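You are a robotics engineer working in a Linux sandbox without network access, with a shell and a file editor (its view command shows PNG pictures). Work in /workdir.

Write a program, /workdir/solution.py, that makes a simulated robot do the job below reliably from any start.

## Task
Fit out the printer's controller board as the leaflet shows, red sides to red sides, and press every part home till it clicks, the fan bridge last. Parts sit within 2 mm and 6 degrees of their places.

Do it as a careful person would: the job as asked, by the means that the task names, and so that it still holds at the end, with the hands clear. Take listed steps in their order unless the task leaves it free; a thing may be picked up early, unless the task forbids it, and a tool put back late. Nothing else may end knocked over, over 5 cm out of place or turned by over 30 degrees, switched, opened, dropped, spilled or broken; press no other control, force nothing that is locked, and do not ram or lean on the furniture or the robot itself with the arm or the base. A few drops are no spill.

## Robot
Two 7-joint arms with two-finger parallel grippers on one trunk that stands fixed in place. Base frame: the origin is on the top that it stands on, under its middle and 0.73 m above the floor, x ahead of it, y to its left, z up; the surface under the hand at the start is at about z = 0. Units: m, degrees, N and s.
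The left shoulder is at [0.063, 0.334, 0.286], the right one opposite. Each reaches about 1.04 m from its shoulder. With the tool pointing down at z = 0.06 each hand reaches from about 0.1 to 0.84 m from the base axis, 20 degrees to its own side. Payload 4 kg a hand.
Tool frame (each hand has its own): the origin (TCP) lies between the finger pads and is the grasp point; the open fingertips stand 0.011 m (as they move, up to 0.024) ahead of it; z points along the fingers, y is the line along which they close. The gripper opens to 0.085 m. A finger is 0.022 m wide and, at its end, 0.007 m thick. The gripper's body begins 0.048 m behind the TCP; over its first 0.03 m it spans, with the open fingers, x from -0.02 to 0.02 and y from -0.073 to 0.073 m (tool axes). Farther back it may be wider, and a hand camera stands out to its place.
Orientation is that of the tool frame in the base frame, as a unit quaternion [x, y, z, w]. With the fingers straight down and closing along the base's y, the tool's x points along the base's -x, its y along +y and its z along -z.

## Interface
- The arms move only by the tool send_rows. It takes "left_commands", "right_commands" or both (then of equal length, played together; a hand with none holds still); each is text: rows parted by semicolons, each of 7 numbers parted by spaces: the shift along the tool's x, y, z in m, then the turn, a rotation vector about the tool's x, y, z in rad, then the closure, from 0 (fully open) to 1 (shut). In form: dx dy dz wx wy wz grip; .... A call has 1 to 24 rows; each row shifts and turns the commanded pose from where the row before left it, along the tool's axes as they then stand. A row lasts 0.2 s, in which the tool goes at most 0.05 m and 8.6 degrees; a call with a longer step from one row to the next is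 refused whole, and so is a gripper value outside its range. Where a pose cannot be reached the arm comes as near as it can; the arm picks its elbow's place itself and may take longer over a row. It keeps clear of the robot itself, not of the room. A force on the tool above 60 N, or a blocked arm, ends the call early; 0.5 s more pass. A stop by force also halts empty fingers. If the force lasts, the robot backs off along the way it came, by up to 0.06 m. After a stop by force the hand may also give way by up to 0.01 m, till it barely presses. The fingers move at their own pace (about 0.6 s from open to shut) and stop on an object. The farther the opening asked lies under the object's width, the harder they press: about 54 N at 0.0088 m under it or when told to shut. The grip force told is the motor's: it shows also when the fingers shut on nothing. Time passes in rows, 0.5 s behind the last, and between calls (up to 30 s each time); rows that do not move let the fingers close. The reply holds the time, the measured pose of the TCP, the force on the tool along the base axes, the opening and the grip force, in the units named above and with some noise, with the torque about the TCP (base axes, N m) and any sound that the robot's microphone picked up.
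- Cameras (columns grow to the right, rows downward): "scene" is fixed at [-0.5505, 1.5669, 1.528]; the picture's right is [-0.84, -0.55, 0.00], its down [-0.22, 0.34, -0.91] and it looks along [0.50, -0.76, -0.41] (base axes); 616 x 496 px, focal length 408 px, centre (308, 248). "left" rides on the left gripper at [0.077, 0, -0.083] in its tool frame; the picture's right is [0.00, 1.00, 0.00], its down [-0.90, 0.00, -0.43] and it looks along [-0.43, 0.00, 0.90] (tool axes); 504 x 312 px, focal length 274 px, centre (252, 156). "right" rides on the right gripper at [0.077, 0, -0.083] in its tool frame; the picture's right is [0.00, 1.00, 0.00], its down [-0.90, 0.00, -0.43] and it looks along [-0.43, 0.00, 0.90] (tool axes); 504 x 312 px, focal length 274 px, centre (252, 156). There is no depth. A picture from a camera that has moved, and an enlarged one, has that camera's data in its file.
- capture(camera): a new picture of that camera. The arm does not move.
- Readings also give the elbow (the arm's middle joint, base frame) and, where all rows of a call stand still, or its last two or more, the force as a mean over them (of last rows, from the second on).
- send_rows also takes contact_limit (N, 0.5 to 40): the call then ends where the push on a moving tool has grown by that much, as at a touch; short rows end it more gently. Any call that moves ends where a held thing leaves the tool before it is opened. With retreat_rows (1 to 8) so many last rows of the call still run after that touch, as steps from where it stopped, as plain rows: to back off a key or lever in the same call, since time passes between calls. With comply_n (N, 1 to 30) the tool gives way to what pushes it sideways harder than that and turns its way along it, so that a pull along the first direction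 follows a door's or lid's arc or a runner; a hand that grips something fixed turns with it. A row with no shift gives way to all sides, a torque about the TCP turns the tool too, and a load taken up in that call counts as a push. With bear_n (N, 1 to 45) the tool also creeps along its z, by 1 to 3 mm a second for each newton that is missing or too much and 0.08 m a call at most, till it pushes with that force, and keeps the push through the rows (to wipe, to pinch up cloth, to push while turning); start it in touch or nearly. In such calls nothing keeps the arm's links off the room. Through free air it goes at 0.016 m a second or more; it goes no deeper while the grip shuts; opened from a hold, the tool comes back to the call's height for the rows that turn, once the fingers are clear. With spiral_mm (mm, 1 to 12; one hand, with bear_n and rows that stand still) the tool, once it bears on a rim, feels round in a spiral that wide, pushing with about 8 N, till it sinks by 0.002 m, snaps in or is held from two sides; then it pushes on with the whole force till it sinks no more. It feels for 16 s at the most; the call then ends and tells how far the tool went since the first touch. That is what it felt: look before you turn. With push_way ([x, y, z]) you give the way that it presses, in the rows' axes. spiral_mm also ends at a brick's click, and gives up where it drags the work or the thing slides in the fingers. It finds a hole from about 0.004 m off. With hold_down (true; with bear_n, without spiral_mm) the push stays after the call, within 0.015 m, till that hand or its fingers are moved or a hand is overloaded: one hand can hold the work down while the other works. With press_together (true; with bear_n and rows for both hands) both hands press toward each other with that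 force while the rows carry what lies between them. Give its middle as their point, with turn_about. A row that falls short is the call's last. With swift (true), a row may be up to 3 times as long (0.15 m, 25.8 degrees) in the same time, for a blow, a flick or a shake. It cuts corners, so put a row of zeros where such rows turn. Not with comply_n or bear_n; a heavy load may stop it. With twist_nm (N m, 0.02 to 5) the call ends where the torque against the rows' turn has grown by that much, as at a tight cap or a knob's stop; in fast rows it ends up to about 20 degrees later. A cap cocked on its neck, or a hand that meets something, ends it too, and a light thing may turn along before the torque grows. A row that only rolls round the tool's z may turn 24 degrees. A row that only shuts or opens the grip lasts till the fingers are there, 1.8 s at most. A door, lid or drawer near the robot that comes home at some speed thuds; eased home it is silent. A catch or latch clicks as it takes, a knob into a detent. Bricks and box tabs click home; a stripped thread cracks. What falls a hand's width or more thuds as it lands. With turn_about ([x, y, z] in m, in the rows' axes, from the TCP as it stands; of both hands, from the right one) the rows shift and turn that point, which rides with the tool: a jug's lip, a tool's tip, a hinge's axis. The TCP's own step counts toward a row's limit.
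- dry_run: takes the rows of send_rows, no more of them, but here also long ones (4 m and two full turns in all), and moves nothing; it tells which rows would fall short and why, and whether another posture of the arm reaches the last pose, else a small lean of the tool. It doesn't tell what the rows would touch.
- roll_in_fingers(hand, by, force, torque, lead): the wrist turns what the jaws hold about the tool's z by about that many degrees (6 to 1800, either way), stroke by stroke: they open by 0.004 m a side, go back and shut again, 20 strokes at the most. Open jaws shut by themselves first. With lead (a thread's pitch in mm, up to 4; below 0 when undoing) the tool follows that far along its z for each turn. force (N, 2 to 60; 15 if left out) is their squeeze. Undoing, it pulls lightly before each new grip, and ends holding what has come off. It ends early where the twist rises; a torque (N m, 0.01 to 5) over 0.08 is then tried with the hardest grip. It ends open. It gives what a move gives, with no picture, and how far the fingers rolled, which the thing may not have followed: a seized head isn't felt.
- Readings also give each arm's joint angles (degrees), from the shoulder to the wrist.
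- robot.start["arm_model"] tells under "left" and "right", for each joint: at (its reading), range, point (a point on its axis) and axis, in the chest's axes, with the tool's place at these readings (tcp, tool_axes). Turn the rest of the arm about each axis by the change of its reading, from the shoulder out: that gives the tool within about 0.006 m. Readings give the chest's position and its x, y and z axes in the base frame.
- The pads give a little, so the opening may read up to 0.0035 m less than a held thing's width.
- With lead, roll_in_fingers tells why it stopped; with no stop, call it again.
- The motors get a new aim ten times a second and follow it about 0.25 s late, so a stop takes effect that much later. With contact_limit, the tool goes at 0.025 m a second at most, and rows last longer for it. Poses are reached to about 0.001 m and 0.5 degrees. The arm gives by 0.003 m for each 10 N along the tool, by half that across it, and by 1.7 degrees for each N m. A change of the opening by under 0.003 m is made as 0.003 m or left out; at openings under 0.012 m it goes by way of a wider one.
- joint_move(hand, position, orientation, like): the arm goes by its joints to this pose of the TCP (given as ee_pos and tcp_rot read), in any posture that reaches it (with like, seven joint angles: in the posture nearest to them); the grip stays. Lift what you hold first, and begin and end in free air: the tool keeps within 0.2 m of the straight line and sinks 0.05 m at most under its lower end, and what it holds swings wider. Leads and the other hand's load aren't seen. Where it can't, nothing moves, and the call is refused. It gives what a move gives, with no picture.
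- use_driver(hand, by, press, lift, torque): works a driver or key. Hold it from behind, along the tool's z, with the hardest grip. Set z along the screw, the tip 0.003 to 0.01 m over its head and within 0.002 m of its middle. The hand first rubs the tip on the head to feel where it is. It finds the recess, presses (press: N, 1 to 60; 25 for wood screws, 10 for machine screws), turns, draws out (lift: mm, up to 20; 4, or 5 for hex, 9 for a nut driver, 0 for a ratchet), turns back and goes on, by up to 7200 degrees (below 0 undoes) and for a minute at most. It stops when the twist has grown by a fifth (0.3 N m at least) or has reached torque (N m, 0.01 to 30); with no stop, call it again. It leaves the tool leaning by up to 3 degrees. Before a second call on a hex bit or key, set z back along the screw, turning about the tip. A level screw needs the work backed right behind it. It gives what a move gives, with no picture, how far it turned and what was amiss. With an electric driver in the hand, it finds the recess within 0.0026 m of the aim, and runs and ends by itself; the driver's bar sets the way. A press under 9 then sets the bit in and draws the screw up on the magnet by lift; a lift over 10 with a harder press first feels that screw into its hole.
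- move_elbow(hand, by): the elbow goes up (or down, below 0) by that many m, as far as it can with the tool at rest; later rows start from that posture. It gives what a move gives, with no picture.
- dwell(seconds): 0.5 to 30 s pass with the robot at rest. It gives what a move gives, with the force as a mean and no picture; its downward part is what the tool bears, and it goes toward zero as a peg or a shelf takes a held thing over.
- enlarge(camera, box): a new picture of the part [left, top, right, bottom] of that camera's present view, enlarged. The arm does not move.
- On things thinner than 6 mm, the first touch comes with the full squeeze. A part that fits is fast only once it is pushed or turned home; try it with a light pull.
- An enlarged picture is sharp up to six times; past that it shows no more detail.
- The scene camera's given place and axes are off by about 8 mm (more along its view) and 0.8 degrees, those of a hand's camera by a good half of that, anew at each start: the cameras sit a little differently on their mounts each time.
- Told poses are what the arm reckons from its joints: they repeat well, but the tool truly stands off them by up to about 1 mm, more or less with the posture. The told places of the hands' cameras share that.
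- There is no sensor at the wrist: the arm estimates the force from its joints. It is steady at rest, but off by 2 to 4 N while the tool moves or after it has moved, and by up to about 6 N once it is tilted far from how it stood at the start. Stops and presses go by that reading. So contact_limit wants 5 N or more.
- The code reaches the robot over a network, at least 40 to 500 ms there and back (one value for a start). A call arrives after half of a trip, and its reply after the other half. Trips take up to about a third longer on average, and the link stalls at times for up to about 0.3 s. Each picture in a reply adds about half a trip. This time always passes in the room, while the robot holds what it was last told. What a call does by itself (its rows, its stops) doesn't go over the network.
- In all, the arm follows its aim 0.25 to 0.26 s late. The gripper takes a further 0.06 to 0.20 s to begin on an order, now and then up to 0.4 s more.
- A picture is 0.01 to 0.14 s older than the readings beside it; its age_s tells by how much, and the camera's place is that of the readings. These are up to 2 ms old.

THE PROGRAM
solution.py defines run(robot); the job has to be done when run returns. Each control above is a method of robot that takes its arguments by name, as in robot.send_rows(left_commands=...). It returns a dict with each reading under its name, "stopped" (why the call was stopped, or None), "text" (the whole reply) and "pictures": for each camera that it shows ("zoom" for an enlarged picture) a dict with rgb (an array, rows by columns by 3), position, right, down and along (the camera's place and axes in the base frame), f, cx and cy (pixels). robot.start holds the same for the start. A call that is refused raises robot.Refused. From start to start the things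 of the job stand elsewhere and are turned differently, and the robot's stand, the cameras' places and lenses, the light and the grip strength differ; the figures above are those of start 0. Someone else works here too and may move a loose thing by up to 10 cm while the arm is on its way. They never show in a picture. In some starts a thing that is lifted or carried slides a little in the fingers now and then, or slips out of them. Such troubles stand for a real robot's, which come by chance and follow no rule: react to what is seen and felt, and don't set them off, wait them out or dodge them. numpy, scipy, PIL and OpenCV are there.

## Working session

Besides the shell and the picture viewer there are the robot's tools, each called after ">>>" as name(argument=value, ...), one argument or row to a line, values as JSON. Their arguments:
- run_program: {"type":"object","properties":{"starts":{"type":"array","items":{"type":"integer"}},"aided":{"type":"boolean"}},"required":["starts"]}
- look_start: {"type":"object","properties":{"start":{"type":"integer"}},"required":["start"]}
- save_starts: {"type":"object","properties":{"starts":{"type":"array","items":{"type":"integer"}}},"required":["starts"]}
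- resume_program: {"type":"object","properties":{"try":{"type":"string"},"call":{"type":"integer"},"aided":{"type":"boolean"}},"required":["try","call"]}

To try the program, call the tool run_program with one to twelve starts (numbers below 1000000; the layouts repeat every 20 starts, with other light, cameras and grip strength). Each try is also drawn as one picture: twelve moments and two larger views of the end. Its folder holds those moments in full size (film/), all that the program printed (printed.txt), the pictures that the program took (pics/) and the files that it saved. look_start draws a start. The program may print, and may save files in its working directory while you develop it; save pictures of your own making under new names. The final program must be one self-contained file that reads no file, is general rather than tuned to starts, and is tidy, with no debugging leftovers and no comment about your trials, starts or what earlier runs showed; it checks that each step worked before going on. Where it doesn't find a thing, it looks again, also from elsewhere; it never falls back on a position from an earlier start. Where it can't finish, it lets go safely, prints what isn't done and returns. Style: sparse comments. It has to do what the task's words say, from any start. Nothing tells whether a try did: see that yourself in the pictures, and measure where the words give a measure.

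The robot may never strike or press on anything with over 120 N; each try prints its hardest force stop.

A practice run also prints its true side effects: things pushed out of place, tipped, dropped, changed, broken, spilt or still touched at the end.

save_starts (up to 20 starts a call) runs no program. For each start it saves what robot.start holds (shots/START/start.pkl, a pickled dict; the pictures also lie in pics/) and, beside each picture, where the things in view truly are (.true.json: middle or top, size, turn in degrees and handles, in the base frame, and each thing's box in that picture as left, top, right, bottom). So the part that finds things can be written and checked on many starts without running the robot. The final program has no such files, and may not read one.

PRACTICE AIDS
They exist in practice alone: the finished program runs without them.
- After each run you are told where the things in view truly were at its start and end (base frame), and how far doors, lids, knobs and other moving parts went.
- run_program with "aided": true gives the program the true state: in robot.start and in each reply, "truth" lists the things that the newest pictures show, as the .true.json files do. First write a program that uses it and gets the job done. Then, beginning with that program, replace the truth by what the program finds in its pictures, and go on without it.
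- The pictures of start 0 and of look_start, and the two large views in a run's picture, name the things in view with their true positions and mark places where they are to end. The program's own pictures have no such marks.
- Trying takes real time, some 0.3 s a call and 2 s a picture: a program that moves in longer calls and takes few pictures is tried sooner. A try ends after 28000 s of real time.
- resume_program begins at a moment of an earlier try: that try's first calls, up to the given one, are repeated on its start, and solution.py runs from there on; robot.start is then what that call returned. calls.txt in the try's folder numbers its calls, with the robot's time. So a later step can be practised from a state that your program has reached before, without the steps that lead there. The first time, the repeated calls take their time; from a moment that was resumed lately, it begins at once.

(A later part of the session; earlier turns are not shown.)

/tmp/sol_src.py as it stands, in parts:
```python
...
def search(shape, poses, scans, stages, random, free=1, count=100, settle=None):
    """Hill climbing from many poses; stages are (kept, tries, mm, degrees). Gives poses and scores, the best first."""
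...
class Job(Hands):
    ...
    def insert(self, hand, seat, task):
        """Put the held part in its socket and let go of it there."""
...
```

>>> run_program(
  starts=[100,103,106,109,112,117],
)

```text
start 100: the program ran to its end; ended at 2113 s after 1148 calls; force stops 0; side effects: none; picture: runs/036_start100/film.png
truly, at the start (base frame, m): blue motor driver middle [0.319, 0.285, 0.007], turned -169.0 degrees; red fuse middle [0.329, 0.118, 0.01], turned 119.0 degrees; grey relay middle [0.308, 0.061, 0.008], turned -91.0 degrees; fan bridge middle [0.384, 0.122, 0.022], turned -88.0 degrees; fuse holder middle [0.285, -0.015, 0.008], turned -90.0 degrees; controller leaflet middle [0.529, 0.175, 0.133], turned -90.0 degrees; driver holder middle [0.289, 0.38, 0.008], turned -92.0 degrees; gearbox leaflet middle [0.731, 0.195, 0.133], turned 90.0 degrees
truly, at the end (base frame, m): blue motor driver middle [0.286, 0.189, 0.025], turned -90.0 degrees; blue motor driver middle [0.286, 0.217, 0.025], turned -90.0 degrees; blue motor driver middle [0.286, 0.161, 0.025], turned -90.0 degrees; gold motor driver middle [0.286, 0.133, 0.025], turned -90.0 degrees; red fuse middle [0.246, 0.233, 0.024], turned -90.0 degrees; blue fuse middle [0.224, 0.233, 0.024], turned 90.0 degrees; grey relay middle [0.232, 0.195, 0.029], turned -90.0 degrees; green terminal plug middle [0.226, 0.157, 0.025], turned -89.0 degrees; memory stick middle [0.232, 0.119, 0.032], turned -90.0 degrees; fan bridge middle [0.286, 0.175, 0.033], turned -90.0 degrees; red scrap tray middle [0.3, -0.595, 0.012], turned -90.0 degrees; feed knob middle [0.28, -0.405, 0.087], turned -90.0 degrees; extruder cover middle [0.28, -0.405, 0.072], turned -90.0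 degrees; black thumb nut middle [0.28, -0.366, 0.083], turned -90.0 degrees; extruder leaflet middle [0.529, -0.405, 0.133], turned -90.0 degrees; driver holder middle [0.289, 0.38, 0.008], turned -92.0 degrees
All parts are fitted.

start 103: the program ran to its end; ended at 2030 s after 1004 calls; force stops 0; side effects: none; picture: runs/036_start103/film.png
truly, at the start (base frame, m): blue motor driver middle [0.111, -0.056, 0.007], turned -135.0 degrees; blue motor driver middle [0.153, 0.152, 0.007], turned -102.0 degrees; blue motor driver middle [0.375, -0.146, 0.007], turned -77.0 degrees; gold motor driver middle [0.196, 0.247, 0.007], turned -50.0 degrees; red fuse middle [0.159, 0.108, 0.002], turned -162.0 degrees; blue fuse middle [0.212, -0.002, 0.014], turned 98.0 degrees; grey relay middle [0.049, -0.174, 0.008], turned -72.0 degrees; green terminal plug middle [0.18, -0.131, 0.007], turned 11.0 degrees; memory stick middle [0.34, 0.165, 0.028], turned -90.0 degrees; fan bridge middle [0.363, 0.023, 0.022], turned -82.0 degrees; controller leaflet middle [0.529, -0.025, 0.133], turned -90.0 degrees; fuse holder middle [0.285, -0.215, 0.008], turned -90.0 degrees; driver holder middle [0.285, 0.165, 0.008], turned -90.0 degrees; gearbox leaflet middle [0.731, -0.005, 0.133], turned 90.0 degrees; new drive gear middle [0.25, -0.455, 0.01], turned -90.0 degrees; extruder leaflet middle [0.528, -0.605, 0.133], turned -90.0 degrees
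truly, at the end (base frame, m): blue motor driver middle [0.286, -0.039, 0.025], turned -90.0 degrees; blue motor driver middle [0.286, 0.017, 0.025], turned -90.0 degrees; blue motor driver middle [0.286, -0.011, 0.025], turned -90.0 degrees; gold motor driver middle [0.286, -0.067, 0.025], turned -90.0 degrees; red fuse middle [0.246, 0.033, 0.024], turned -90.0 degrees; blue fuse middle [0.224, 0.033, 0.024], turned 90.0 degrees; grey relay middle [0.232, -0.005, 0.029], turned -91.0 degrees; green terminal plug middle [0.226, -0.043, 0.025], turned 90.0 degrees; memory stick middle [0.232, -0.081, 0.032], turned -90.0 degrees; fan bridge middle [0.286, -0.025, 0.033], turned -90.0 degrees; feed knob middle [0.28, -0.605, 0.087], turned -90.0 degrees; black thumb nut middle [0.28, -0.566, 0.083], turned -90.0 degrees; extruder cover middle [0.28, -0.605, 0.072], turned -90.0 degrees; extruder leaflet middle [0.528, -0.605, 0.133], turned -90.0 degrees; red scrap tray middle [0.3, -0.795, 0.012], turned -90.0 degrees; new drive gear middle [0.25, -0.455, 0.01], turned -90.0 degrees
All parts are fitted.

start 106: the program ran to its end; ended at 3055 s after 1420 calls; force stops 0; side effects: none; picture: runs/036_start106/film.png
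truly, at the start (base frame, m): fan bridge middle [0.337, 0.117, 0.022], turned 103.0 degrees; controller leaflet middle [0.501, 0.045, 0.133], turned -87.0 degrees; fuse holder middle [0.285, -0.115, 0.008], turned -90.0 degrees; driver holder middle [0.285, 0.265, 0.008], turned -90.0 degrees; gearbox leaflet middle [0.731, 0.095, 0.133], turned 90.0 degrees
truly, at the end (base frame, m): blue motor driver middle [0.286, 0.117, 0.025], turned -90.0 degrees; blue motor driver middle [0.286, 0.061, 0.025], turned -90.0 degrees; blue motor driver middle [0.286, 0.089, 0.025], turned -90.0 degrees; gold motor driver middle [0.286, 0.033, 0.025], turned -90.0 degrees; red fuse middle [0.246, 0.133, 0.024], turned -90.0 degrees; blue fuse middle [0.224, 0.133, 0.024], turned -90.0 degrees; grey relay middle [0.232, 0.095, 0.029], turned -91.0 degrees; green terminal plug middle [0.226, 0.057, 0.025], turned 90.0 degrees; memory stick middle [0.232, 0.018, 0.032], turned -90.0 degrees; fan bridge middle [0.286, 0.075, 0.033], turned 90.0 degrees; feed knob middle [0.28, -0.505, 0.087], turned -90.0 degrees; extruder cover middle [0.28, -0.505, 0.072], turned -90.0 degrees; red scrap tray middle [0.3, -0.695, 0.012], turned -90.0 degrees; extruder leaflet middle [0.528, -0.505, 0.133], turned -90.0 degrees
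All parts are fitted.

start 109: the program ran to its end; ended at 3106 s after 1692 calls; force stops 0; side effects: none; picture: runs/036_start109/film.png
truly, at the start (base frame, m): blue motor driver middle [0.43, 0.482, 0.007], turned -35.0 degrees; blue fuse middle [0.33, 0.128, 0.002], turned 48.0 degrees; green terminal plug middle [0.387, 0.16, 0.007], turned -163.0 degrees; fan bridge middle [0.379, 0.293, 0.022], turned -91.0 degrees; controller leaflet middle [0.519, 0.174, 0.133], turned -91.0 degrees; fuse holder middle [0.285, 0.035, 0.008], turned -90.0 degrees; driver holder middle [0.259, 0.438, 0.008], turned -95.0 degrees; extruder cover middle [0.28, -0.355, 0.072], turned -90.0 degrees
truly, at the end (base frame, m): blue motor driver middle [0.286, 0.239, 0.025], turned -90.0 degrees; blue motor driver middle [0.286, 0.211, 0.025], turned -90.0 degrees; blue motor driver middle [0.286, 0.267, 0.025], turned -90.0 degrees; gold motor driver middle [0.286, 0.183, 0.025], turned -90.0 degrees; red fuse middle [0.246, 0.283, 0.024], turned -90.0 degrees; blue fuse middle [0.224, 0.283, 0.024], turned -90.0 degrees; grey relay middle [0.232, 0.245, 0.029], turned -90.0 degrees; green terminal plug middle [0.226, 0.207, 0.025], turned 90.0 degrees; memory stick middle [0.232, 0.169, 0.032], turned -90.0 degrees; fan bridge middle [0.286, 0.225, 0.033], turned -90.0 degrees; red scrap tray middle [0.3, -0.545, 0.012], turned -90.0 degrees; driver holder middle [0.259, 0.438, 0.008], turned -95.0 degrees; extruder cover middle [0.28, -0.355, 0.072], turned -90.0 degrees; extruder leaflet middle [0.529, -0.355, 0.133], turned -90.0 degrees
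All parts are fitted.

start 112: the program ran to its end; ended at 3482 s after 1842 calls; force stops 0; side effects: none; picture: runs/036_start112/film.png
truly, at the start (base frame, m): blue motor driver middle [0.119, 0.154, 0.007], turned 75.0 degrees; blue motor driver middle [0.347, 0.343, 0.007], turned 161.0 degrees; blue motor driver middle [0.184, 0.188, 0.007], turned 170.0 degrees; gold motor driver middle [0.327, 0.045, 0.012], turned -141.0 degrees; red fuse middle [0.064, 0.114, 0.002], turned 75.0 degrees; grey relay middle [0.387, -0.044, 0.008], turned 161.0 degrees; green terminal plug middle [0.318, 0.196, 0.007], turned 94.0 degrees; memory stick middle [0.31, 0.281, 0.028], turned -89.0 degrees; fan bridge middle [0.38, 0.075, 0.022], turned -90.0 degrees; controller leaflet middle [0.521, 0.059, 0.133], turned -92.0 degrees; fuse holder middle [0.285, -0.115, 0.008], turned -90.0 degrees; driver holder middle [0.256, 0.28, 0.008], turned -89.0 degrees; gearbox leaflet middle [0.731, 0.095, 0.133], turned 90.0 degrees
truly, at the end (base frame, m): blue motor driver middle [0.286, 0.089, 0.025], turned -90.0 degrees; blue motor driver middle [0.286, 0.061, 0.025], turned -90.0 degrees; blue motor driver middle [0.286, 0.117, 0.025], turned -90.0 degrees; gold motor driver middle [0.287, 0.033, 0.026], turned -90.0 degrees; red fuse middle [0.246, 0.133, 0.024], turned -90.0 degrees; blue fuse middle [0.224, 0.133, 0.024], turned 90.0 degrees; grey relay middle [0.232, 0.095, 0.029], turned -90.0 degrees; green terminal plug middle [0.226, 0.057, 0.025], turned 90.0 degrees; memory stick middle [0.232, 0.019, 0.032], turned -90.0 degrees; fan bridge middle [0.286, 0.075, 0.033], turned -90.0 degrees; feed knob middle [0.28, -0.505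, 0.087], turned -90.0 degrees; extruder cover middle [0.28, -0.505, 0.072], turned -90.0 degrees; black thumb nut middle [0.28, -0.466, 0.083], turned -90.0 degrees; red scrap tray middle [0.3, -0.695, 0.012], turned -90.0 degrees; extruder leaflet middle [0.528, -0.505, 0.133], turned -90.0 degrees
All parts are fitted.

start 117: the program ran to its end; ended at 3151 s after 1403 calls; force stops 0; side effects: none; picture: runs/036_start117/film.png
truly, at the start (base frame, m): blue motor driver middle [0.282, 0.277, 0.007], turned 87.0 degrees; blue motor driver middle [0.173, 0.155, 0.007], turned -83.0 degrees; blue motor driver middle [0.135, 0.058, 0.007], turned -25.0 degrees; gold motor driver middle [0.141, 0.108, 0.007], turned 101.0 degrees; red fuse middle [0.405, -0.157, 0.002], turned -12.0 degrees; blue fuse middle [0.161, -0.075, 0.002], turned 2.0 degrees; grey relay middle [0.369, 0.037, 0.008], turned -89.0 degrees; green terminal plug middle [0.108, -0.014, 0.007], turned 22.0 degrees; memory stick middle [0.346, 0.152, 0.028], turned -94.0 degrees; fan bridge middle [0.299, -0.096, 0.022], turned 35.0 degrees; controller leaflet middle [0.529, -0.025, 0.133], turned -90.0 degrees; fuse holder middle [0.285, -0.215, 0.008], turned -90.0 degrees; gearbox leaflet middle [0.731, -0.005, 0.133], turned 90.0 degrees; driver holder middle [0.291, 0.155, 0.008], turned -94.0 degrees
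truly, at the end (base frame, m): blue motor driver middle [0.286, 0.017, 0.025], turned -90.0 degrees; blue motor driver middle [0.286, -0.039, 0.025], turned -90.0 degrees; blue motor driver middle [0.286, -0.011, 0.025], turned -90.0 degrees; gold motor driver middle [0.286, -0.067, 0.025], turned -90.0 degrees; red fuse middle [0.246, 0.033, 0.024], turned -90.0 degrees; blue fuse middle [0.224, 0.033, 0.024], turned 90.0 degrees; grey relay middle [0.232, -0.005, 0.029], turned -90.0 degrees; green terminal plug middle [0.226, -0.043, 0.025], turned 90.0 degrees; memory stick middle [0.232, -0.081, 0.032], turned 90.0 degrees; fan bridge middle [0.286, -0.025, 0.033], turned -90.0 degrees; feed knob middle [0.28, -0.605, 0.087], turned -90.0 degrees; black thumb nut middle [0.28, -0.566, 0.083], turned -90.0 degrees; extruder cover middle [0.28, -0.605, 0.072], turned -90.0 degrees; extruder leaflet middle [0.529, -0.605, 0.133], turned -90.0 degrees; red scrap tray middle [0.3, -0.795, 0.012], turned -90.0 degrees; new drive gear middle [0.25, -0.455, 0.01], turned -90.0 degrees
All parts are fitted.
```

```bash
cd /workdir; for r in runs/036_*; do echo "== $r snaps $(grep -c 'heard:.*snap' $r/log.txt)"; grep -E 'TROUBLE|BUG|drag |no click|pushed' $r/log.txt | cut -c1-150; done
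```

```text
== runs/036_start100 snaps 10
[137 255s] TROUBLE the blue driver has moved
== runs/036_start103 snaps 10
== runs/036_start106 snaps 10
[192 461s] TROUBLE the right arm cannot make way
[361 844s] TROUBLE the blue driver has moved
[783 1758s] TROUBLE the right hand did not get hold of the red fuse
[1042 2313s] TROUBLE the left hand was stopped: stopped in row 5 (left hand): the held thing left the tool; the commanded pose is now the measured one
== runs/036_start109 snaps 11
[145 275s] TROUBLE the left arm was stopped: stopped (left hand): the held thing left the tool; the commanded pose is now the measured one
[435 786s] drag blue driver left [ 0.372 -0.363  0.034] 29.9402 [0.   0.08 0.  ]
[588 1071s] pushed True [-0.245  0.249  0.022  0.729  0.157 -0.037]
[671 1234s] TROUBLE the right arm was stopped: stopped (right hand): the held thing left the tool; the commanded pose is now the measured one
[1026 1884s] TROUBLE the blue fuse has moved
[1395 2559s] TROUBLE the left arm was stopped: stopped (left hand): the held thing left the tool; the commanded pose is now the measured one
== runs/036_start112 snaps 10
[477 962s] no click [ 0.391  0.381  3.452  0.326 -0.274  0.058]
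[489 992s] TROUBLE the left hand was stopped: stopped in row 7 (left hand): the force on the tool changed by as much as was asked; the commanded pose 
[565 1123s] no click [ 0.004 -3.077  1.575  0.374 -0.08  -0.154]
[609 1206s] pushed False [ 0.048  2.857  3.673 18.642  0.159  0.064]
[632 1265s] TROUBLE the right arm was stopped: stopped (right hand): the held thing left the tool; the commanded pose is now the measured one
[876 1660s] no click [ 0.945 -0.042  4.83   1.218 -2.377  0.169]
[1075 2059s] TROUBLE the left hand did not get hold of the blue fuse
[1173 2299s] TROUBLE the left arm was stopped: stopped (left hand): the held thing left the tool; the commanded pose is now the measured one
[1675 3175s] no click [-0.844 -0.195  3.904  0.097  0.204  0.257]
[1716 3252s] pushed False [  1.741  -0.635   5.692  -1.506 -42.005   1.405]
== runs/036_start117 snaps 10
[577 1322s] TROUBLE the left hand did not get hold of the red fuse
[749 1727s] TROUBLE the blue fuse has moved
[1199 2754s] no click [ 0.013 -0.762  6.558 -0.448  0.275  0.236]
[1230 2798s] no click [ 1.314 -1.034  5.059 -0.083 -0.523 -0.312]
[1272 2877s] pushed False [  0.93   -0.338   3.634  -1.841 -16.902   0.413]
```

```bash
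cd /workdir; grep -n -A24 'aligned gold' runs/036_start112/log.txt | sed 's/head pan, tilt: \[[^]]*\]//' | cut -c1-150
```

```text
153:[457 937s] aligned gold driver left 
154-[457 937s]   press [-0.412 -0.052  8.626] [0. 0. 0.] 0
155-[458 939s]   press [-0.112  0.048  7.726] [0.1 2.2 0.6] 0
156-[459 940s]   press [ 0.788 -0.152  6.826] [-1.1  2.2  2.9] 0
157-[460 941s]   press [ 0.688 -0.152  6.526] [0.5 3.5 4.5] 0
158-[461 943s]   press [ 0.588 -0.152  5.626] [0.3 3.5 8.4] 0
159-[462 944s]   press [ 0.488 -0.052  5.626] [-0.2  2.8 11.7] 0
160-[463 946s]   press [ 0.488 -0.152  5.526] [-0.9  3.7 16.2] 0
161-[464 947s]   press [ 0.488 -0.152  5.526] [-2.9  3.6 19.1] 0
162-[465 948s]   press [ 0.488 -0.152  5.526] [-3.7  4.6 23.8] 0
163-[466 950s]   press [ 0.188 -0.152  5.326] [-3.1  6.3 28.3] 0
164-[467 951s]   press [-0.012  0.148  5.226] [-4.9  4.8 32.6] 0
165-[468 952s]   press [-0.112  0.148  5.126] [-5.3  5.2 34.9] 0
166-[469 954s]   press [-0.212 -0.252  3.526] [-4.3  5.8 36.3] 0
167-[470 955s]   press [-0.112 -0.552  2.526] [-5.   5.2 36.5] 0
168-[471 956s]   press [-0.112 -0.552  2.426] [-5.5  4.7 40.3] 0
169-[472 958s]   press [-0.112 -0.552  2.126] [-6.4  5.5 44.9] 0
170-[473 959s]   press [-0.212 -0.552  2.126] [-6.4  4.6 46.8] 0
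171-[474 961s]   press [-0.412 -0.252  2.026] [-5.9  6.  51.7] 0
172-[475 962s]   eased [-0.012 -0.452  2.226] [-1.6  0.2  3.4]
173-[476 962s] register left 0.88 [-1.333  0.026  0.209]
174-[477 962s] register right 0.81 [ 0.699 -0.554 -0.368]
175-[477 962s] #35 held gold driver 0.59 change [-0.073  0.286  1.225  0.153 -0.269  0.193]
176-[477 962s] no click [ 0.391  0.381  3.452  0.326 -0.274  0.058]
177-[480 967s] register left 0.79 [-1.106  0.014  0.196]
--
199:[544 1098s] aligned gold driver right 
200-[544 1098s]   press [-0.315 -0.055  8.418] [0. 0. 0.] 0
201-[545 1099s]   press [-0.515 -0.255  7.118] [-0.1  0.3 -0.3] 0
202-[546 1100s]   press [-0.115  0.145  5.818] [-0.5  0.3 -0.2] 0
203-[547 1102s]   press [-0.015  0.245  4.818] [ 0.2 -0.7  0.4] 0
204-[548 1103s]   press [-0.015  0.245  4.818] [-0.1 -1.1  2.5] 0
205-[549 1104s]   press [-0.015  0.245  4.818] [-0.7 -2.1  6.8] 0
206-[550 1106s]   press [-0.015  0.245  4.818] [-1.  -2.7  9. ] 0
207-[551 1107s]   press [-0.015  0.245  4.818] [-1.6 -3.8 13.3] 0
208-[552 1108s]   press [-0.015  0.245  4.818] [-2.3 -4.8 17.6] 0
209-[553 1110s]   press [-0.015  0.245  4.818] [-3.3 -4.6 21.5] 0
210-[554 1111s]   press [-0.015  0.245  4.718] [-4.  -5.4 25.7] 0
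211-[555 1112s]   press [-0.915  0.045  4.018] [-5.8 -5.1 25.9] 0
212-[556 1114s]   press [-2.815  0.045  1.818] [-8.6 -3.7 28.6] 0
213-[557 1115s]   press [-3.415  0.045  1.018] [-9.9 -4.4 30.9] 0
214-[558 1116s]   press [-3.415  0.045  1.018] [-11.1  -3.9  34.3] 0
215-[559 1118s]   press [-3.515  0.045  0.818] [-11.8  -4.9  38.3] 0
216-[560 1119s]   press [-3.415  0.045  0.818] [-13.6  -4.   40.5] 0
217-[561 1120s]   press [-3.515  0.045  0.618] [-14.4  -5.   44.7] 0
218-[562 1122s]   press [-3.615  0.145  0.518] [-16.1  -6.4  49.5] 0
219-[563 1123s]   eased [-3.715  0.245  0.518] [0.5 2.2 2.2]
220-[564 1123s] register right 0.85 [ 0.143  0.155 -0.165]
221-[565 1123s] register left 0.47 [-0.489  0.936  0.006]
222-[565 1123s] #43 held gold driver 0.71 change [0.128 0.388 1.103 0.013 0.145 0.086]
223-[565 1123s] no click [ 0.004 -3.077  1.575  0.374 -0.08  -0.154]
--
288:[856 1636s] aligned gold driver left 
289-[856 1636s]   press [0.489 0.369 8.731] [0. 0. 0.] 0
290-[857 1637s]   press [-0.811 -0.531  7.631] [-0.1  0.6  0.1] 0
291-[858 1639s]   press [ 0.389 -0.431  7.031] [ 0.  -2.8 -0.5] 0
292-[859 1640s]   press [ 0.289 -0.331  6.631] [ 0.2 -2.8  2.4] 0
293-[860 1641s]   press [ 0.289 -0.331  6.431] [-0.1 -2.8  3.2] 0
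294-[861 1643s]   press [ 0.189 -0.331  6.231] [ 1.7 -1.7  5.5] 0
295-[862 1644s]   press [ 0.089 -0.331  6.231] [ 0.9 -0.4 10.7] 0
296-[863 1646s]   press [ 0.089 -0.331  6.231] [ 0.3  0.5 15.5] 0
297-[864 1647s]   press [ 0.089 -0.331  6.131] [-2.   1.  20.5] 0
298-[865 1648s]   press [-0.011 -0.231  6.131] [-2.4  1.4 22.8] 0
299-[866 1650s]   press [-0.111 -0.131  5.531] [-3.1  2.4 27.6] 0
300-[867 1651s]   press [-0.311 -0.031  5.031] [-3.9  3.4 31.7] 0
301-[868 1652s]   press [-0.411 -0.131  4.731] [-4.   3.7 33.6] 0
302-[869 1654s]   press [-0.411 -0.131  3.731] [-4.5  3.6 35.4] 0
303-[870 1655s]   press [-0.511 -0.131  3.631] [-3.6  4.8 39.2] 0
304-[871 1656s]   press [-0.611 -0.131  3.331] [-4.   4.1 42.8] 0
305-[872 1658s]   press [-0.611 -0.131  3.231] [-4.5  4.6 45.8] 0
306-[873 1659s]   press [-0.611 -0.131  3.031] [-5.2  5.6 50.4] 0
307-[874 1660s]   eased [-0.411 -0.231  3.131] [ 4.1 -0.9  0.3]
308-[875 1660s] register left 0.8 [-1.423  0.091  0.166]
309-[876 1660s] register right 0.74 [-0.394  0.318 -1.221]
310-[876 1660s] #57 held gold driver 0.58 change [ 0.615  0.191  1.707  0.921 -2.224  0.145]
311-[876 1660s] no click [ 0.945 -0.042  4.83   1.218 -2.377  0.169]
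312-[879 1665s] register left 0.79 [-1.331 -0.106  0.086]
--
321:[896 1688s] aligned gold driver left 
322-[896 1688s]   press [-0.3   -0.215  8.32 ] [0. 0. 0.] 0
323-[897 1689s]   press [ 0.7   -0.415  7.52 ] [-0.2 -0.3  1.1] 0
324-[898 1690s]   press [ 0.8   -0.515  7.12 ] [ 0.1 -0.2  3.1] 0
325-[899 1692s]   press [ 0.3   -0.215  6.22 ] [ 2.1 -1.1  4.3] 0
326-[900 1693s]   press [ 0.4   -0.215  5.82 ] [ 0.1 -1.2  6.3] 0
327-[901 1694s]   press [ 0.2   -0.115  5.72 ] [-1.   0.1  9.3] 0
328-[902 1696s]   press [ 0.3   -0.115  5.32 ] [-1.4  0.6 13. ] 0
329-[903 1697s]   press [ 0.2   -0.115  4.52 ] [-0.6  1.1 14.6] 0
330-[904 1699s]   press [ 0.2   -0.115  4.02 ] [-1.   1.8 18.2] 0
331-[905 1700s]   press [ 0.2   -0.115  3.12 ] [-1.8  2.6 22.5] 0
332-[906 1701s]   reply send_rows {}  | heard: snap
333-[906 1701s]   press [ 0.2   -0.215  1.22 ] [-1.   2.4 21.8] 1
334-[907 1703s]   reply send_rows {} 
335-[907 1703s]   press [ 0.2   -0.215  1.22 ] [-2.7  2.5 24.7] 1
336-[908 1704s]   eased [ 0.2   -0.215  1.22 ] [ 0.4 -0.8 -2.1]
337-[911 1708s] register left 0.8 [-1.385 -0.31   0.02 ]
338-[912 1708s] register right 0.77 [-0.436  0.448 -1.298]
339-[912 1708s] #61 seated gold driver 0.75 change [ 0.526  0.153  0.199 -2.18  -0.322  0.394]
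340-[927 1741s] #62 inspect red fuse 0.91 change [1.052 1.28  1.154 0.749 0.251 0.091]
341-[927 1741s] plan red fuse [0.065 0.114 0.003] 10.1 right 0.0182 0.0272 3.5123 True
342-[931 1756s] #63 pick red fuse 0.84 change [ 0.374  0.147 -0.129  0.035 -0.048  0.259]
343-[936 1765s]   reply send_rows {'contact_limit': 6}  | stopped in row 9 (right hand): the force on the tool changed by as much as was asked; the co
344-[936 1765s] touched right True 0.005 -1.6398
345-[937 1766s]   reply send_rows {} 
```

```bash
cd /workdir; for r in runs/036*; do grep -E -A3 'touched (left|right) (True|False) 0.005' $r/log.txt | grep -E 'touched|grip ' | sed 's/^\[[^]]*\] //' | paste - - | sed "s|^|$(basename $r) |"; done | cut -c1-170; for r in 106 112 117; do grep -B7 'did not get hold' runs/036_start$r/log.txt | grep -v reply | cut -c1-150; done
```

```text
036_start100 touched right True 0.005 -0.4857	grip right 0.0189 0.0188 18.1 [ 0.383 -0.48  -0.039]
036_start100 touched left True 0.005 -1.7728	grip left 0.0182 0.0183 17.9 [0.042 0.033 1.089]
036_start103 touched right True 0.005 -0.4468	grip right 0.0182 0.0185 17.2 [-0.288 -0.245  0.045]
036_start103 touched right True 0.005 -0.4305	grip right 0.0182 0.0185 16.8 [-0.067 -0.311 -0.036]
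036_start103 touched right True 0.005 -0.6044	grip right 0.0182 0.0185 15.7 [0.139 0.343 0.305]
036_start106 touched left True 0.005 -1.2028	grip left 0.0182 0.0184 16.2 [ 0.394 -0.194  0.387]
036_start106 touched left True 0.005 -0.2514	grip left 0.0182 0.0184 15.7 [ 0.567 -0.071 -0.171]
036_start106 touched right True 0.005 -0.0748	grip right 0.0189 0.0187 16.3 [ 0.256 -0.416 -0.475]
036_start106 touched left True 0.005 -0.4553	grip left 0.0182 0.0184 16.3 [ 0.402  0.472 -0.054]
036_start109 touched right True 0.005 -0.9145	grip right 0.0189 0.0188 16.9 [ 0.001 -0.71   0.621]
036_start109 touched left True 0.005 -1.4325	grip left 0.0182 0.0183 17.0 [-0.432 -0.017  0.955]
036_start109 touched right True 0.005 -0.701	grip right 0.0189 0.0188 17.0 [-0.825 -0.481  0.286]
036_start109 touched left False 0.005 -2.0201	grip left 0.0182 0.0183 16.9 [1.099 0.465 0.911]
036_start112 touched right True 0.005 -1.6398	grip right 0.0182 0.0184 20.7 [ 0.507 -0.511  1.336]
036_start112 touched left True 0.005 -2.516	grip left 0.0189 0.0187 20.7 [0.056 0.323 2.006]
036_start112 touched left False 0.005 -2.5965	grip left 0.0182 0.0137 0.2 [ 0.533  0.547 -0.835]
036_start112 touched left True 0.005 0.1282	grip left 0.0189 0.0187 20.3 [ 0.035  0.09  -0.541]
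036_start112 touched left True 0.005 -3.2971	grip left 0.0182 0.0184 20.3 [0.969 0.409 2.803]
036_start117 touched right True 0.005 -2.1415	grip right 0.0124 0.0128 22.5 [-0.159 -0.381  2.157]
036_start117 touched right True 0.005 -1.6832	grip right 0.0182 0.0185 16.6 [0.891 0.655 0.989]
036_start117 touched left True 0.005 -1.8794	grip left 0.0182 0.0185 16.8 [-0.353  0.354  1.376]
036_start117 touched right True 0.005 -0.8262	grip right 0.0189 0.0189 16.0 [-0.295 -0.223  0.392]
036_start117 touched right True 0.005 -1.1591	grip right 0.0182 0.0185 15.7 [0.159 0.304 0.559]
[762 1720s] touched left True 0.005 -1.2028
[764 1722s] grip left 0.0182 0.0184 16.2 [ 0.394 -0.194  0.387]
[767 1726s] #50 held red fuse 0.81 change [ 0.12   0.076  0.1   -0.071  0.146  0.09 ]
[767 1726s] meeting 86 24
[775 1743s] #51 held red fuse 0.85 change [ 0.19   0.373  0.662  0.294  0.38  -0.107]
[780 1753s] touched right False 0.0 0.8277
[781 1754s] grip right 0.0051 0.0 44.7 [-0.358 -0.006 -1.198]
[783 1758s] TROUBLE the right hand did not get hold of the red fuse
[1057 2020s] #73 inspect blue fuse 0.9 change [ 0.893  0.174 -2.343  1.264 -0.155  0.119]
[1057 2020s] plan blue fuse [ 0.117 -0.152  0.003] 10.5 left 0.0182 0.0272 3.7686 True
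[1066 2043s] #74 pick blue fuse 0.81 change [-1.157 -1.017  1.202  0.255 -0.055 -0.297]
[1071 2052s] touched left False 0.005 -2.5965
[1073 2056s] grip left 0.0182 0.0137 0.2 [ 0.533  0.547 -0.835]
[1075 2059s] TROUBLE the left hand did not get hold of the blue fuse
[558 1282s] grip right 0.0182 0.0185 16.6 [0.891 0.655 0.989]
[561 1286s] #43 held red fuse 0.87 change [ 0.052 -0.667  1.352  0.081 -0.064 -0.033]
[561 1286s] meeting 105 24
[569 1306s] #44 held red fuse 0.81 change [ 0.012  0.227  0.067 -0.616 -0.138 -0.353]
[574 1317s] touched left False 0.0 0.3011
[575 1319s] grip left 0.0051 0.0 47.3 [ 0.591  0.576 -1.623]
[577 1322s] TROUBLE the left hand did not get hold of the red fuse
```

```bash
cd /workdir; cat > /tmp/presses.py <<'E'
import re,glob,numpy as np,collections,sys
out=[]
for f in sorted(glob.glob('/workdir/runs/0[23]*/log.txt')):
    run=f.split('/')[3]
    if run<'025': continue
    cur=None
    for l in open(f):
        m=re.search(r'\[(\d+) .*aligned (.*) (left|right)',l)
        if m: cur=dict(run=run,call=int(m[1]),name=m[2],hand=m[3],rows=[]); out.append(cur); continue
        m=re.search(r'press \[(.*?)\] \[(.*?)\] (\d)',l)
        if m and cur: cur['rows'].append([*map(float,m[1].split()),*map(float,m[2].split()),int(m[3])])
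        if 'eased' in l or 'TROUBLE' in l: cur=None
for p in out: p['rows']=np.array(p['rows']); p['ok']=bool(p['rows'][:,6].any())
if __name__=='__main__':
  by=collections.defaultdict(list)
  for p in out: by[p['name'].split()[-1]].append(p)
  for k,ps in by.items():
    print(k,len(ps),'fail',sum(not p['ok'] for p in ps))
    def stall(p):
        r=p['rows']; r=r[r[:,6]==0]; best=(0,0,0)
        for i in range(len(r)):
            for j in range(i+1,len(r)):
                if r[i,2]-r[j,2]<0.35 and r[j,5]-r[i,5]>best[0]: best=(round(r[j,5]-r[i,5]),round(r[j,2],1),round(r[j,5]))
        return best
    s=sorted((stall(p) for p in ps if p['ok']),reverse=True)
    print('  ok stalls',s[:14], 'median',s[len(s)//2])
    print('  ok peak',sorted((round(p['rows'][p['rows'][:,6]==0][:,5].max()) for p in ps if p['ok']),reverse=True)[:14])
    print('  fail',[(p['run'][:3]+'_'+p['run'][9:],p['call'],stall(p)) for p in ps if not p['ok']])
E
python3 /tmp/presses.py | sed 's/np.float64//g'
```

```text
driver 147 fail 6
  ok stalls [(21, (4.8), 31), (20, (5.5), 27), (20, (5.4), 28), (20, (5.4), 24), (19, (5.2), 28), (19, (4.8), 28), (17, (5.4), 21), (16, (5.6), 24), (16, (5.6), 23), (16, (5.5), 21), (14, (5.7), 20), (13, (5.4), 18), (12, (4.9), 17), (12, (4.4), 23)] median (3, (3.3), 23)
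  ok peak [45, 42, 36, 36, 33, 30, 29, 29, 28, 28, 27, 26, 26, 26]
  fail [('025_5', 431, (17, (5.0), 22)), ('027_11', 361, (21, (5.7), 26)), ('027_8', 285, (14, (5.4), 25)), ('036_112', 457, (20, (5.3), 28)), ('036_112', 544, (25, (4.7), 26)), ('036_112', 856, (20, (6.1), 23))]
fuse 72 fail 0
  ok stalls [(24, (5.2), 28), (23, (5.0), 29), (22, (5.1), 27), (22, (4.9), 26), (19, (4.9), 30), (18, (5.0), 22), (16, (5.3), 23), (16, (5.1), 24), (15, (5.7), 25), (14, (5.3), 19), (12, (0.6), 36), (10, (4.0), 18), (8, (4.8), 17), (6, (5.1), 11)] median (2, (5.3), 6)
  ok peak [36, 35, 29, 28, 27, 26, 25, 24, 24, 24, 24, 23, 23, 23]
  fail []
relay 37 fail 1
  ok stalls [(7, (5.7), 19), (6, (6.0), 17), (6, (5.9), 17), (5, (5.9), 14), (5, (5.8), 12), (5, (3.6), 28), (4, (6.1), 12), (4, (6.0), 15), (4, (6.0), 11), (4, (5.9), 11), (4, (5.8), 13), (4, (5.7), 19), (4, (5.7), 16), (4, (4.4), 28)] median (3, (5.9), 12)
  ok peak [35, 34, 34, 32, 32, 31, 31, 31, 30, 30, 30, 30, 30, 29]
  fail [('025_2', 1525, (20, (-0.4), 50))]
plug 39 fail 2
  ok stalls [(22, (7.4), 27), (21, (7.0), 25), (20, (6.8), 26), (20, (6.8), 23), (20, (6.6), 29), (18, (7.1), 24), (18, (7.1), 24), (13, (6.8), 19), (7, (6.5), 12), (5, (7.0), 10), (5, (3.6), 22), (4, (4.9), 18), (3, (6.8), 7), (3, (4.1), 19)] median (2, (4.1), 15)
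  ok peak [31, 30, 29, 25, 24, 24, 24, 23, 22, 22, 20, 20, 19, 19]
  fail [('028_14', 1208, (23, (7.0), 28)), ('033_40', 2345, (20, (7.5), 24))]
stick 40 fail 4
  ok stalls [(23, (5.2), 34), (22, (5.0), 31), (18, (6.1), 27), (17, (5.7), 23), (17, (5.6), 28), (17, (5.0), 28), (17, (4.7), 32), (16, (5.7), 19), (15, (4.8), 25), (14, (6.0), 18), (14, (5.6), 26), (12, (5.0), 18), (11, (5.1), 25), (10, (6.4), 21)] median (8, (5.2), 17)
  ok peak [38, 32, 32, 31, 30, 30, 30, 28, 28, 28, 26, 26, 25, 25]
  fail [('028_14', 1363, (32, (5.2), 38)), ('036_112', 1655, (48, (3.7), 47)), ('036_117', 1184, (46, (6.5), 48)), ('036_117', 1213, (22, (5.6), 25))]
bridge 31 fail 0
  ok stalls [(30, (1.3), 33), (28, (0.8), 32), (28, (0.8), 30), (27, (1.3), 29), (27, (0.9), 32), (27, (0.8), 32), (27, (0.7), 31), (26, (1.0), 31), (26, (1.0), 28), (26, (0.9), 33), (25, (1.0), 31), (25, (0.7), 31), (21, (0.7), 26), (20, (1.6), 25)] median (20, (0.7), 19)
  ok peak [33, 33, 32, 32, 32, 32, 31, 31, 31, 31, 30, 29, 29, 28]
  fail []
```

```bash
cd /workdir; cat > /tmp/p2.py <<'E'
import sys; sys.path.insert(0,'/tmp')
from presses import *
np.set_printoptions(precision=1,suppress=True,linewidth=200)
def stall(p):
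    r=p['rows']; r=r[r[:,6]==0]; best=(0,0,0)
    for i in range(len(r)):
        for j in range(i+1,len(r)):
            if r[i,2]>3.5 and r[i,2]-r[j,2]<0.35 and r[j,5]-r[i,5]>best[0]: best=(round(r[j,5]-r[i,5]),i,j)
    return best
for kind in ('driver','fuse','plug','stick'):
    ps=[p for p in out if p['name'].endswith(kind)]
    good=[p for p in ps if stall(p)[0]<11]; bad=[p for p in ps if stall(p)[0]>=11]
    def off(p):
        r=p['rows']; k=np.argmax(r[:,5]>5); return r[k,:2]
    print(kind,len(good),len(bad),'good off sd',np.std([off(p) for p in good],0).round(2).tolist(), np.mean([off(p) for p in good],0).round(2).tolist())
    for p in bad:
        s,i,j=stall(p); r=p['rows']; e=r[r[:,6]>0][:1]
        print('  ',p['run'],p['call'],p['hand'],p['ok'],s,'at',r[i,:3],'F',r[i,3:6],'->',r[j,3:6],'end',e[0,:3] if len(e) else r[-1,:3])
E
python3 /tmp/p2.py
```

```text
driver 127 20 good off sd [0.22, 0.23] [0.09, -0.04]
   025_start3 491 right True 19 at [ 0.3 -0.1  5.5] F [-2.6 -2.5  8.7] -> [-4.9 -4.9 28.1] end [-0.1 -0.2 -0.6]
   025_start5 431 left False 17 at [ 0.6 -0.   5.2] F [-0.8 -2.5  5.2] -> [-3.4  0.3 21.9] end [-0.5 -0.6  1. ]
   027_start11 361 left False 21 at [0.3 0.3 5.9] F [0.8 1.2 4.3] -> [-3.1  5.  25.6] end [-0.8 -0.5  2.1]
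   027_start12 189 left True 20 at [0.2 0.3 5.7] F [-0.1  0.1  8. ] -> [-3.1  2.7 27.8] end [ 0.   0.2 -0.4]
   027_start12 429 left True 16 at [ 0.4 -0.1  5.8] F [-1.3  1.6  8.5] -> [-3.6  4.8 24.1] end [-0.4 -0.2  0.1]
   027_start7 183 left True 12 at [ 0.4 -0.1  5.2] F [ 0.6 -0.1  5. ] -> [-1.2  1.8 17.1] end [ 0.1 -0.2  0.2]
   027_start8 285 left False 14 at [0.5 0.1 5.7] F [-2.3 -1.9 10.8] -> [-4.6 -2.4 25.2] end [-0.5  0.2  0.7]
   027_start9 186 right True 20 at [0.6 0.2 5.6] F [0.  2.  4.4] -> [-3.3 -6.7 23.9] end [-0.5  0.1 -0.8]
   027_start9 289 right True 12 at [ 0.4 -0.2  4.7] F [-1.3 -4.3 10.8] -> [-2.5 -6.1 23.1] end [ 0.2 -0.3 -0.8]
   028_start33 318 left True 21 at [ 0.8 -0.2  5.1] F [-1.   1.2  9.5] -> [-2.9  4.7 30.8] end [ 0.4 -0.5 -2.1]
   032_start33 852 left True 19 at [ 0.4 -0.8  5.1] F [-2.5 -1.5  9.3] -> [-3.9  3.  28.4] end [-1.  -0.3 -0.9]
   032_start39 577 left True 14 at [0.4 0.  5.9] F [0.7 2.1 6.4] -> [-1.2  4.5 20.4] end [-0.1 -0.4  0.1]
   034_start42 285 left True 13 at [0.3 0.3 5.5] F [-1.1  2.   4.8] -> [-2.9  3.1 17.9] end [-0.1  0.   1.1]
   034_start48 806 left True 16 at [ 0.3 -0.1  5.7] F [1.1 2.2 6.9] -> [-2.5  2.1 23.3] end [-0.4 -0.  -2.6]
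   036_start103 275 left True 16 at [ 0.4 -0.2  5.8] F [-0.2  0.1  4.7] -> [-2.8  4.6 21.2] end [ 0.3 -0.3 -0.1]
   036_start109 530 left True 17 at [ 0.6 -0.3  5.7] F [ 0.  -1.7  3.6] -> [-2.3 -0.4 21. ] end [-0.7 -0.2 -4. ]
   036_start112 189 left True 20 at [ 0.2 -0.4  5.7] F [-0.2 -3.4  7.3] -> [-3.5 -0.4 27.1] end [-0.4 -0.  -1.1]
   036_start112 457 left False 20 at [ 0.6 -0.2  5.6] F [0.3 3.5 8.4] -> [-3.1  6.3 28.3] end [-0.4 -0.3  2. ]
   036_start112 544 right False 25 at [-0.   0.2  4.8] F [ 0.2 -0.7  0.4] -> [-4.  -5.4 25.7] end [-3.6  0.1  0.5]
   036_start112 856 left False 20 at [ 0.3 -0.3  6.4] F [-0.1 -2.8  3.2] -> [-2.4  1.4 22.8] end [-0.6 -0.1  3. ]
fuse 62 10 good off sd [0.22, 0.27] [0.03, 0.03]
   027_start2 1301 right True 14 at [-0.1  0.3  5.6] F [-2.1 -0.3  5.7] -> [-3.7 -5.6 19.2] end [ 0.5  0.1 -0.2]
   027_start9 644 right True 24 at [0.2 0.4 5.5] F [-0.9 -1.   4.5] -> [-3.  -6.8 28. ] end [ 0.2  0.2 -0.8]
   027_start9 764 right True 19 at [-0.   0.5  5.2] F [-2.  -2.1 11.1] -> [-3.2 -7.1 30.1] end [ 0.5  0.  -1.3]
   028_start16 2343 right True 22 at [0.  0.2 5.4] F [ 0.1 -0.4  4.9] -> [-1.6 -8.  26.8] end [ 0.2 -0.2 -0.6]
   028_start18 586 right True 16 at [-0.1  0.2  5.5] F [-0.6  0.2  6.4] -> [-2.6 -3.9 22.8] end [ 0.2 -0.1 -0.1]
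   028_start24 1356 right True 23 at [-0.3  0.6  5.2] F [ 0.3 -1.6  6.4] -> [-3.1 -7.2 29.3] end [ 0.3 -0.  -0.7]
   032_start30 666 left True 15 at [-0.5 -0.6  5.8] F [-0.1  0.  10.1] -> [-1.2  3.1 25.2] end [ 0.1 -0.2  0.1]
   033_start40 1353 right True 22 at [0.1 0.8 5.1] F [-0.6 -0.6  4.4] -> [-3.3 -6.6 26. ] end [-0.3  0.1 -0.6]
   033_start55 1807 right True 16 at [-0.2  0.1  5.2] F [-0.7 -0.8  7.5] -> [-1.4 -6.4 23.8] end [-0.   0.1 -0.5]
   036_start109 957 right True 18 at [-0.1  0.1  5.3] F [ 0.5 -0.7  4.7] -> [-1.4 -5.8 22.5] end [ 0.4  0.2 -0.9]
plug 29 10 good off sd [0.19, 0.26] [-0.05, -0.05]
   025_start2 1662 right True 18 at [0.1 0.1 7.3] F [-0.6 -1.3  5.6] -> [-2.4 -6.4 24. ] end [ 0.1  0.2 -0. ]
   027_start12 983 left True 20 at [-0.2 -0.3  6.9] F [-0.6  1.1  8.7] -> [-1.8  5.1 29.1] end [ 0.2  0.1 -0.8]
   027_start8 919 right True 20 at [-0.2  0.4  7.1] F [-0.1 -0.7  6.6] -> [-2.9 -6.4 26.4] end [ 0.1 -0.  -1.2]
   028_start14 1208 left False 23 at [ 0.1 -0.6  7.2] F [0.2 0.2 5.5] -> [-2.3  5.9 28.2] end [0.  3.  1.1]
   032_start21 1373 right True 21 at [-0.5  0.4  7.3] F [-2.1 -0.5  3.8] -> [-3.2 -5.5 24.6] end [ 0.2 -0.3 -0.5]
   032_start30 857 right True 22 at [-0.2  0.1  7.6] F [0.3 1.3 4.3] -> [-1.4 -3.4 26.6] end [-0.1 -0.5  0.5]
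   033_start40 2345 right False 20 at [-0.2  0.4  7.8] F [-3.1 -0.7  3.4] -> [-4.  -6.  23.5] end [-0.5 -1.8  1.5]
   033_start43 2564 right True 18 at [0.6 0.1 7.2] F [2.5 1.6 5.4] -> [ 1.4 -2.2 23.9] end [0.3 0.3 0.1]
   034_start48 2612 right True 20 at [-0.2  0.3  7.1] F [-0.6 -0.9  2.4] -> [-3.  -6.  22.6] end [ 0.3 -0.2 -0.6]
   036_start109 1532 right True 13 at [-0.2  0.2  7.1] F [-1.8 -0.1  6.2] -> [-2.6 -5.3 19.3] end [-0.5 -0.  -0.2]
stick 23 17 good off sd [0.25, 0.24] [-0.04, -0.02]
   025_start17 1218 right True 22 at [0.  0.3 5.2] F [-0.2 -1.6  9. ] -> [-2.6 -5.4 31.4] end [ 0.1 -0.1 -0.1]
   025_start3 1838 right True 17 at [0.1 0.6 4.8] F [-1.5 -1.9 15.2] -> [-2.6 -4.  32.1] end [ 0.1  0.1 -0. ]
   027_start11 1020 right True 18 at [ 0.2 -0.1  6.3] F [-0.8 -1.   8.9] -> [-1.  -4.7 27.2] end [-0.1 -0.4  1.2]
   027_start12 1044 left True 17 at [-0.1  0.1  6. ] F [-2.   1.1  6.1] -> [-2.9  5.1 23.2] end [-0.1  0.4 -0.1]
   027_start2 2191 right True 16 at [-0.1  0.   6. ] F [-0.2 -0.8  3.7] -> [-1.7 -5.4 19.2] end [-0.1 -0.5  0.3]
   028_start14 1363 right False 32 at [0.3 0.5 5.5] F [-0.5  0.3  6.3] -> [-1.9 -3.  38.2] end [ 0.5 -0.4  4.8]
   028_start14 1458 left True 14 at [-0.8 -0.2  5.7] F [ 0.5  3.1 11.3] -> [-0.9  6.6 25.8] end [-0.5 -0.1  0.5]
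   028_start16 2858 left True 17 at [0.3 0.3 5.3] F [-0.1  0.2 11.9] -> [-0.8  1.  28.5] end [-0.   0.1  0.1]
   032_start33 1277 left True 14 at [ 0.  -0.   6.3] F [-0.3 -0.4  4.6] -> [-1.3  2.4 18.3] end [0.1 0.6 0.3]
   032_start35 2517 left True 15 at [ 0.3 -0.   4.9] F [-0.1  1.2 10. ] -> [-1.   2.8 24.8] end [-0.1 -0.1  0.1]
   033_start43 2808 left True 23 at [-0.1 -0.2  5.5] F [-1.7  0.7 11.1] -> [-3.8  5.8 33.8] end [-0.3 -0.4 -0.2]
   036_start103 917 right True 11 at [0.2 0.1 5.4] F [-1.8  0.1 13.7] -> [-2.8 -1.6 24.7] end [0.3 0.2 0.2]
   036_start106 1326 left True 17 at [ 0.4 -0.3  5.8] F [-1.7  2.  10.9] -> [-3.4  5.4 27.9] end [-0.2 -0.   0.2]
   036_start112 1655 left False 48 at [-0.3  0.1  4. ] F [-0.2  0.6 -0.5] -> [-3.6  5.1 47.4] end [ 0.2 -1.1  3.6]
   036_start112 1758 right True 12 at [-0.2  0.1  5.1] F [-1.8 -0.1  5.9] -> [-2.7 -2.4 18.1] end [ 0.  -0.1 -0.1]
   036_start117 1184 right False 46 at [-0.4  0.6  6.5] F [ 0.1 -0.4  2.2] -> [-5.1 -6.1 48.2] end [0.1 0.2 6.5]
   036_start117 1213 right False 22 at [ 0.1 -0.4  5.7] F [-0.3  0.5  2.7] -> [-1.5 -4.3 25. ] end [-0.7 -1.1  4.3]
```

```bash
cd /workdir; cat >> /tmp/p2.py <<'E'
print()
for kind in ('driver','fuse','relay','plug','stick'):
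  for hand in ('left','right'):
    ps=[p for p in out if p['name'].endswith(kind) and p['hand']==hand]
    for lab,g in (('good',[p for p in ps if stall(p)[0]<11 and p['ok']]),('bad',[p for p in ps if stall(p)[0]>=11])):
        if not g: continue
        c=np.array([off(p) for p in g]); e=np.array([p['rows'][p['rows'][:,6]>0][0,:6] for p in g if p['ok']]); s=np.array([p['rows'][1,:2] for p in g])
        print(kind,hand,lab,len(g),'first',s.mean(0).round(2).tolist(),'contact',c.mean(0).round(2).tolist(),'end',e.mean(0).round(2).tolist(),e[:,:2].std(0).round(2).tolist())
E
python3 /tmp/p2.py | tail -22
```

```text
   036_start112 1758 right True 12 at [-0.2  0.1  5.1] F [-1.8 -0.1  5.9] -> [-2.7 -2.4 18.1] end [ 0.  -0.1 -0.1]
   036_start117 1184 right False 46 at [-0.4  0.6  6.5] F [ 0.1 -0.4  2.2] -> [-5.1 -6.1 48.2] end [0.1 0.2 6.5]
   036_start117 1213 right False 22 at [ 0.1 -0.4  5.7] F [-0.3  0.5  2.7] -> [-1.5 -4.3 25. ] end [-0.7 -1.1  4.3]

driver left good 87 first [0.09, -0.05] contact [0.09, -0.04] end [0.2, -0.06, 0.3, -1.06, 1.57, 16.29] [0.22, 0.22]
driver left bad 16 first [-0.11, -0.12] contact [0.41, -0.1] end [-0.21, -0.18, -0.88, -1.65, 1.04, 20.37] [0.4, 0.18]
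driver right good 40 first [0.0, -0.05] contact [0.09, -0.04] end [0.23, -0.06, 0.16, -1.58, -3.41, 16.44] [0.23, 0.18]
driver right bad 4 first [-0.28, -0.16] contact [0.27, 0.07] end [-0.13, -0.12, -0.7, -1.97, -3.4, 19.23] [0.27, 0.17]
fuse left good 31 first [0.02, -0.0] contact [0.03, -0.13] end [0.09, -0.2, 0.03, -0.8, 1.19, 14.19] [0.19, 0.25]
fuse left bad 1 first [-0.48, -0.36] contact [-0.48, -0.56] end [0.12, -0.16, 0.1, -0.2, 1.2, 16.4] [0.0, 0.0]
fuse right good 31 first [-0.0, 0.04] contact [0.02, 0.19] end [0.18, 0.3, -0.28, -1.65, -3.25, 17.06] [0.31, 0.24]
fuse right bad 9 first [-0.06, 0.15] contact [-0.02, 0.41] end [0.22, 0.05, -0.64, -1.69, -3.29, 20.86] [0.24, 0.13]
relay left good 15 first [-0.02, 0.04] contact [0.06, -0.08] end [0.02, -0.0, 0.15, -2.4, 3.07, 25.2] [0.2, 0.32]
relay right good 21 first [-0.03, -0.12] contact [0.0, -0.07] end [0.0, -0.01, -0.02, -2.39, -4.16, 25.65] [0.17, 0.53]
plug left good 17 first [0.02, 0.06] contact [-0.1, -0.17] end [-0.12, -0.34, 0.07, -1.84, 0.47, 12.16] [0.17, 0.22]
plug left bad 2 first [-0.29, 0.27] contact [-0.04, -0.48] end [0.19, 0.08, -0.79, -0.3, 1.1, 14.4] [0.0, 0.0]
plug right good 12 first [0.03, -0.06] contact [0.03, 0.1] end [0.01, 0.26, -0.23, -0.66, -1.24, 13.5] [0.15, 0.21]
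plug right bad 8 first [-0.22, -0.14] contact [-0.07, 0.22] end [0.06, -0.07, -0.26, -0.59, -1.7, 16.13] [0.25, 0.26]
stick left good 12 first [0.05, -0.08] contact [0.07, -0.04] end [0.03, -0.23, 0.4, -0.73, 0.63, 15.1] [0.29, 0.21]
stick left bad 8 first [-0.1, 0.03] contact [-0.05, -0.04] end [-0.16, 0.07, 0.14, -1.24, 2.06, 21.07] [0.17, 0.3]
stick right good 11 first [0.05, 0.02] contact [-0.16, 0.01] end [-0.09, 0.27, 0.18, -1.62, -2.05, 16.34] [0.11, 0.32]
stick right bad 9 first [-0.03, 0.0] contact [0.04, 0.11] end [0.05, -0.13, 0.25, -2.08, -1.72, 18.93] [0.14, 0.25]
```

```bash
cd /workdir; cat > /tmp/p3.py <<'E'
import sys; sys.path.insert(0,'/tmp')
from presses import *
np.set_printoptions(precision=3,suppress=True,linewidth=200)
def beyond(v,l): return v-np.clip(v,-l,l)
yb={}
for p in out:
    if p['run'] not in yb:
        t=open(f"/workdir/runs/{p['run']}/log.txt").read(); m=re.search(r'calibrated .*?\[(.*?)\]',t)
        yb[p['run']]=float(m[1].split()[1]) if m else None
for hand,s in (('left',1),('right',-1)):
  for lo,hi in ((0,0.3),(0.3,0.42),(0.42,0.52),(0.52,1)):
    A=[];B=[]
    for p in out:
        if p['hand']!=hand or yb[p['run']] is None: continue
        k=p['name'].split()[-1]; P={'driver':(0.286,0),'fuse':(0.235,0.058),'relay':(0.232,0.02),'plug':(0.226,-0.018),'stick':(0.232,-0.056),'bridge':(0.286,0)}[k]
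        d=np.array([0.06-P[0],0.33*s-P[1]-yb[p['run']]]); L=np.linalg.norm(d)
        if not lo<L<=hi: continue
        u=d/L; M=np.array([u,[-u[1],u[0]]]); r=p['rows']
        for a,b in zip(r,r[1:]):
            if a[5]>6 and abs(a[2]-b[2])<0.15 and np.abs(a[:2]-b[:2]).max()<0.15:
                step=0.13*beyond(a[3:5],2.5)+0.6*beyond(-a[:2],0.6)
                A.append([*(M@step),b[5]-a[5]]); B.append(M@(b[3:5]-a[3:5]))
    A,B=np.array(A),np.array(B)
    if len(A)>10: print(hand,lo,hi,len(A),'mean step',A.mean(0),'dF',B.mean(0),'windup mm/N',(A[:,:2].mean(0)+0.15*B.mean(0))/A[:,2].mean(), np.linalg.lstsq(A,B,rcond=None)[0].T.round(2).tolist())
E
python3 /tmp/p3.py
```

```text
left 0 0.3 79 mean step [0.017 0.004 4.875] dF [ 0.62 -0.05] windup mm/N [ 0.023 -0.001] [[-1.71, -1.03, 0.13], [-0.84, -12.25, 0.0]]
left 0.3 0.42 137 mean step [ 0.064 -0.001  4.171] dF [ 0.86  -0.048] windup mm/N [ 0.046 -0.002] [[-1.41, -0.24, 0.23], [-0.9, -4.35, -0.0]]
left 0.42 0.52 67 mean step [ 0.107 -0.034  3.737] dF [0.956 0.042] windup mm/N [ 0.067 -0.007] [[-1.38, -0.33, 0.3], [-0.14, -2.1, -0.01]]
right 0.3 0.42 160 mean step [0.072 0.022 4.262] dF [0.85  0.027] windup mm/N [0.047 0.006] [[-0.5, -1.07, 0.21], [-0.21, -3.54, 0.03]]
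right 0.42 0.52 101 mean step [0.156 0.05  3.255] dF [ 0.769 -0.085] windup mm/N [0.083 0.011] [[-1.35, -0.97, 0.33], [0.1, -2.26, 0.0]]
right 0.52 1 212 mean step [0.256 0.069 2.546] dF [ 0.78  -0.047] windup mm/N [0.147 0.024] [[-1.44, 0.58, 0.45], [0.5, -2.13, -0.01]]
```

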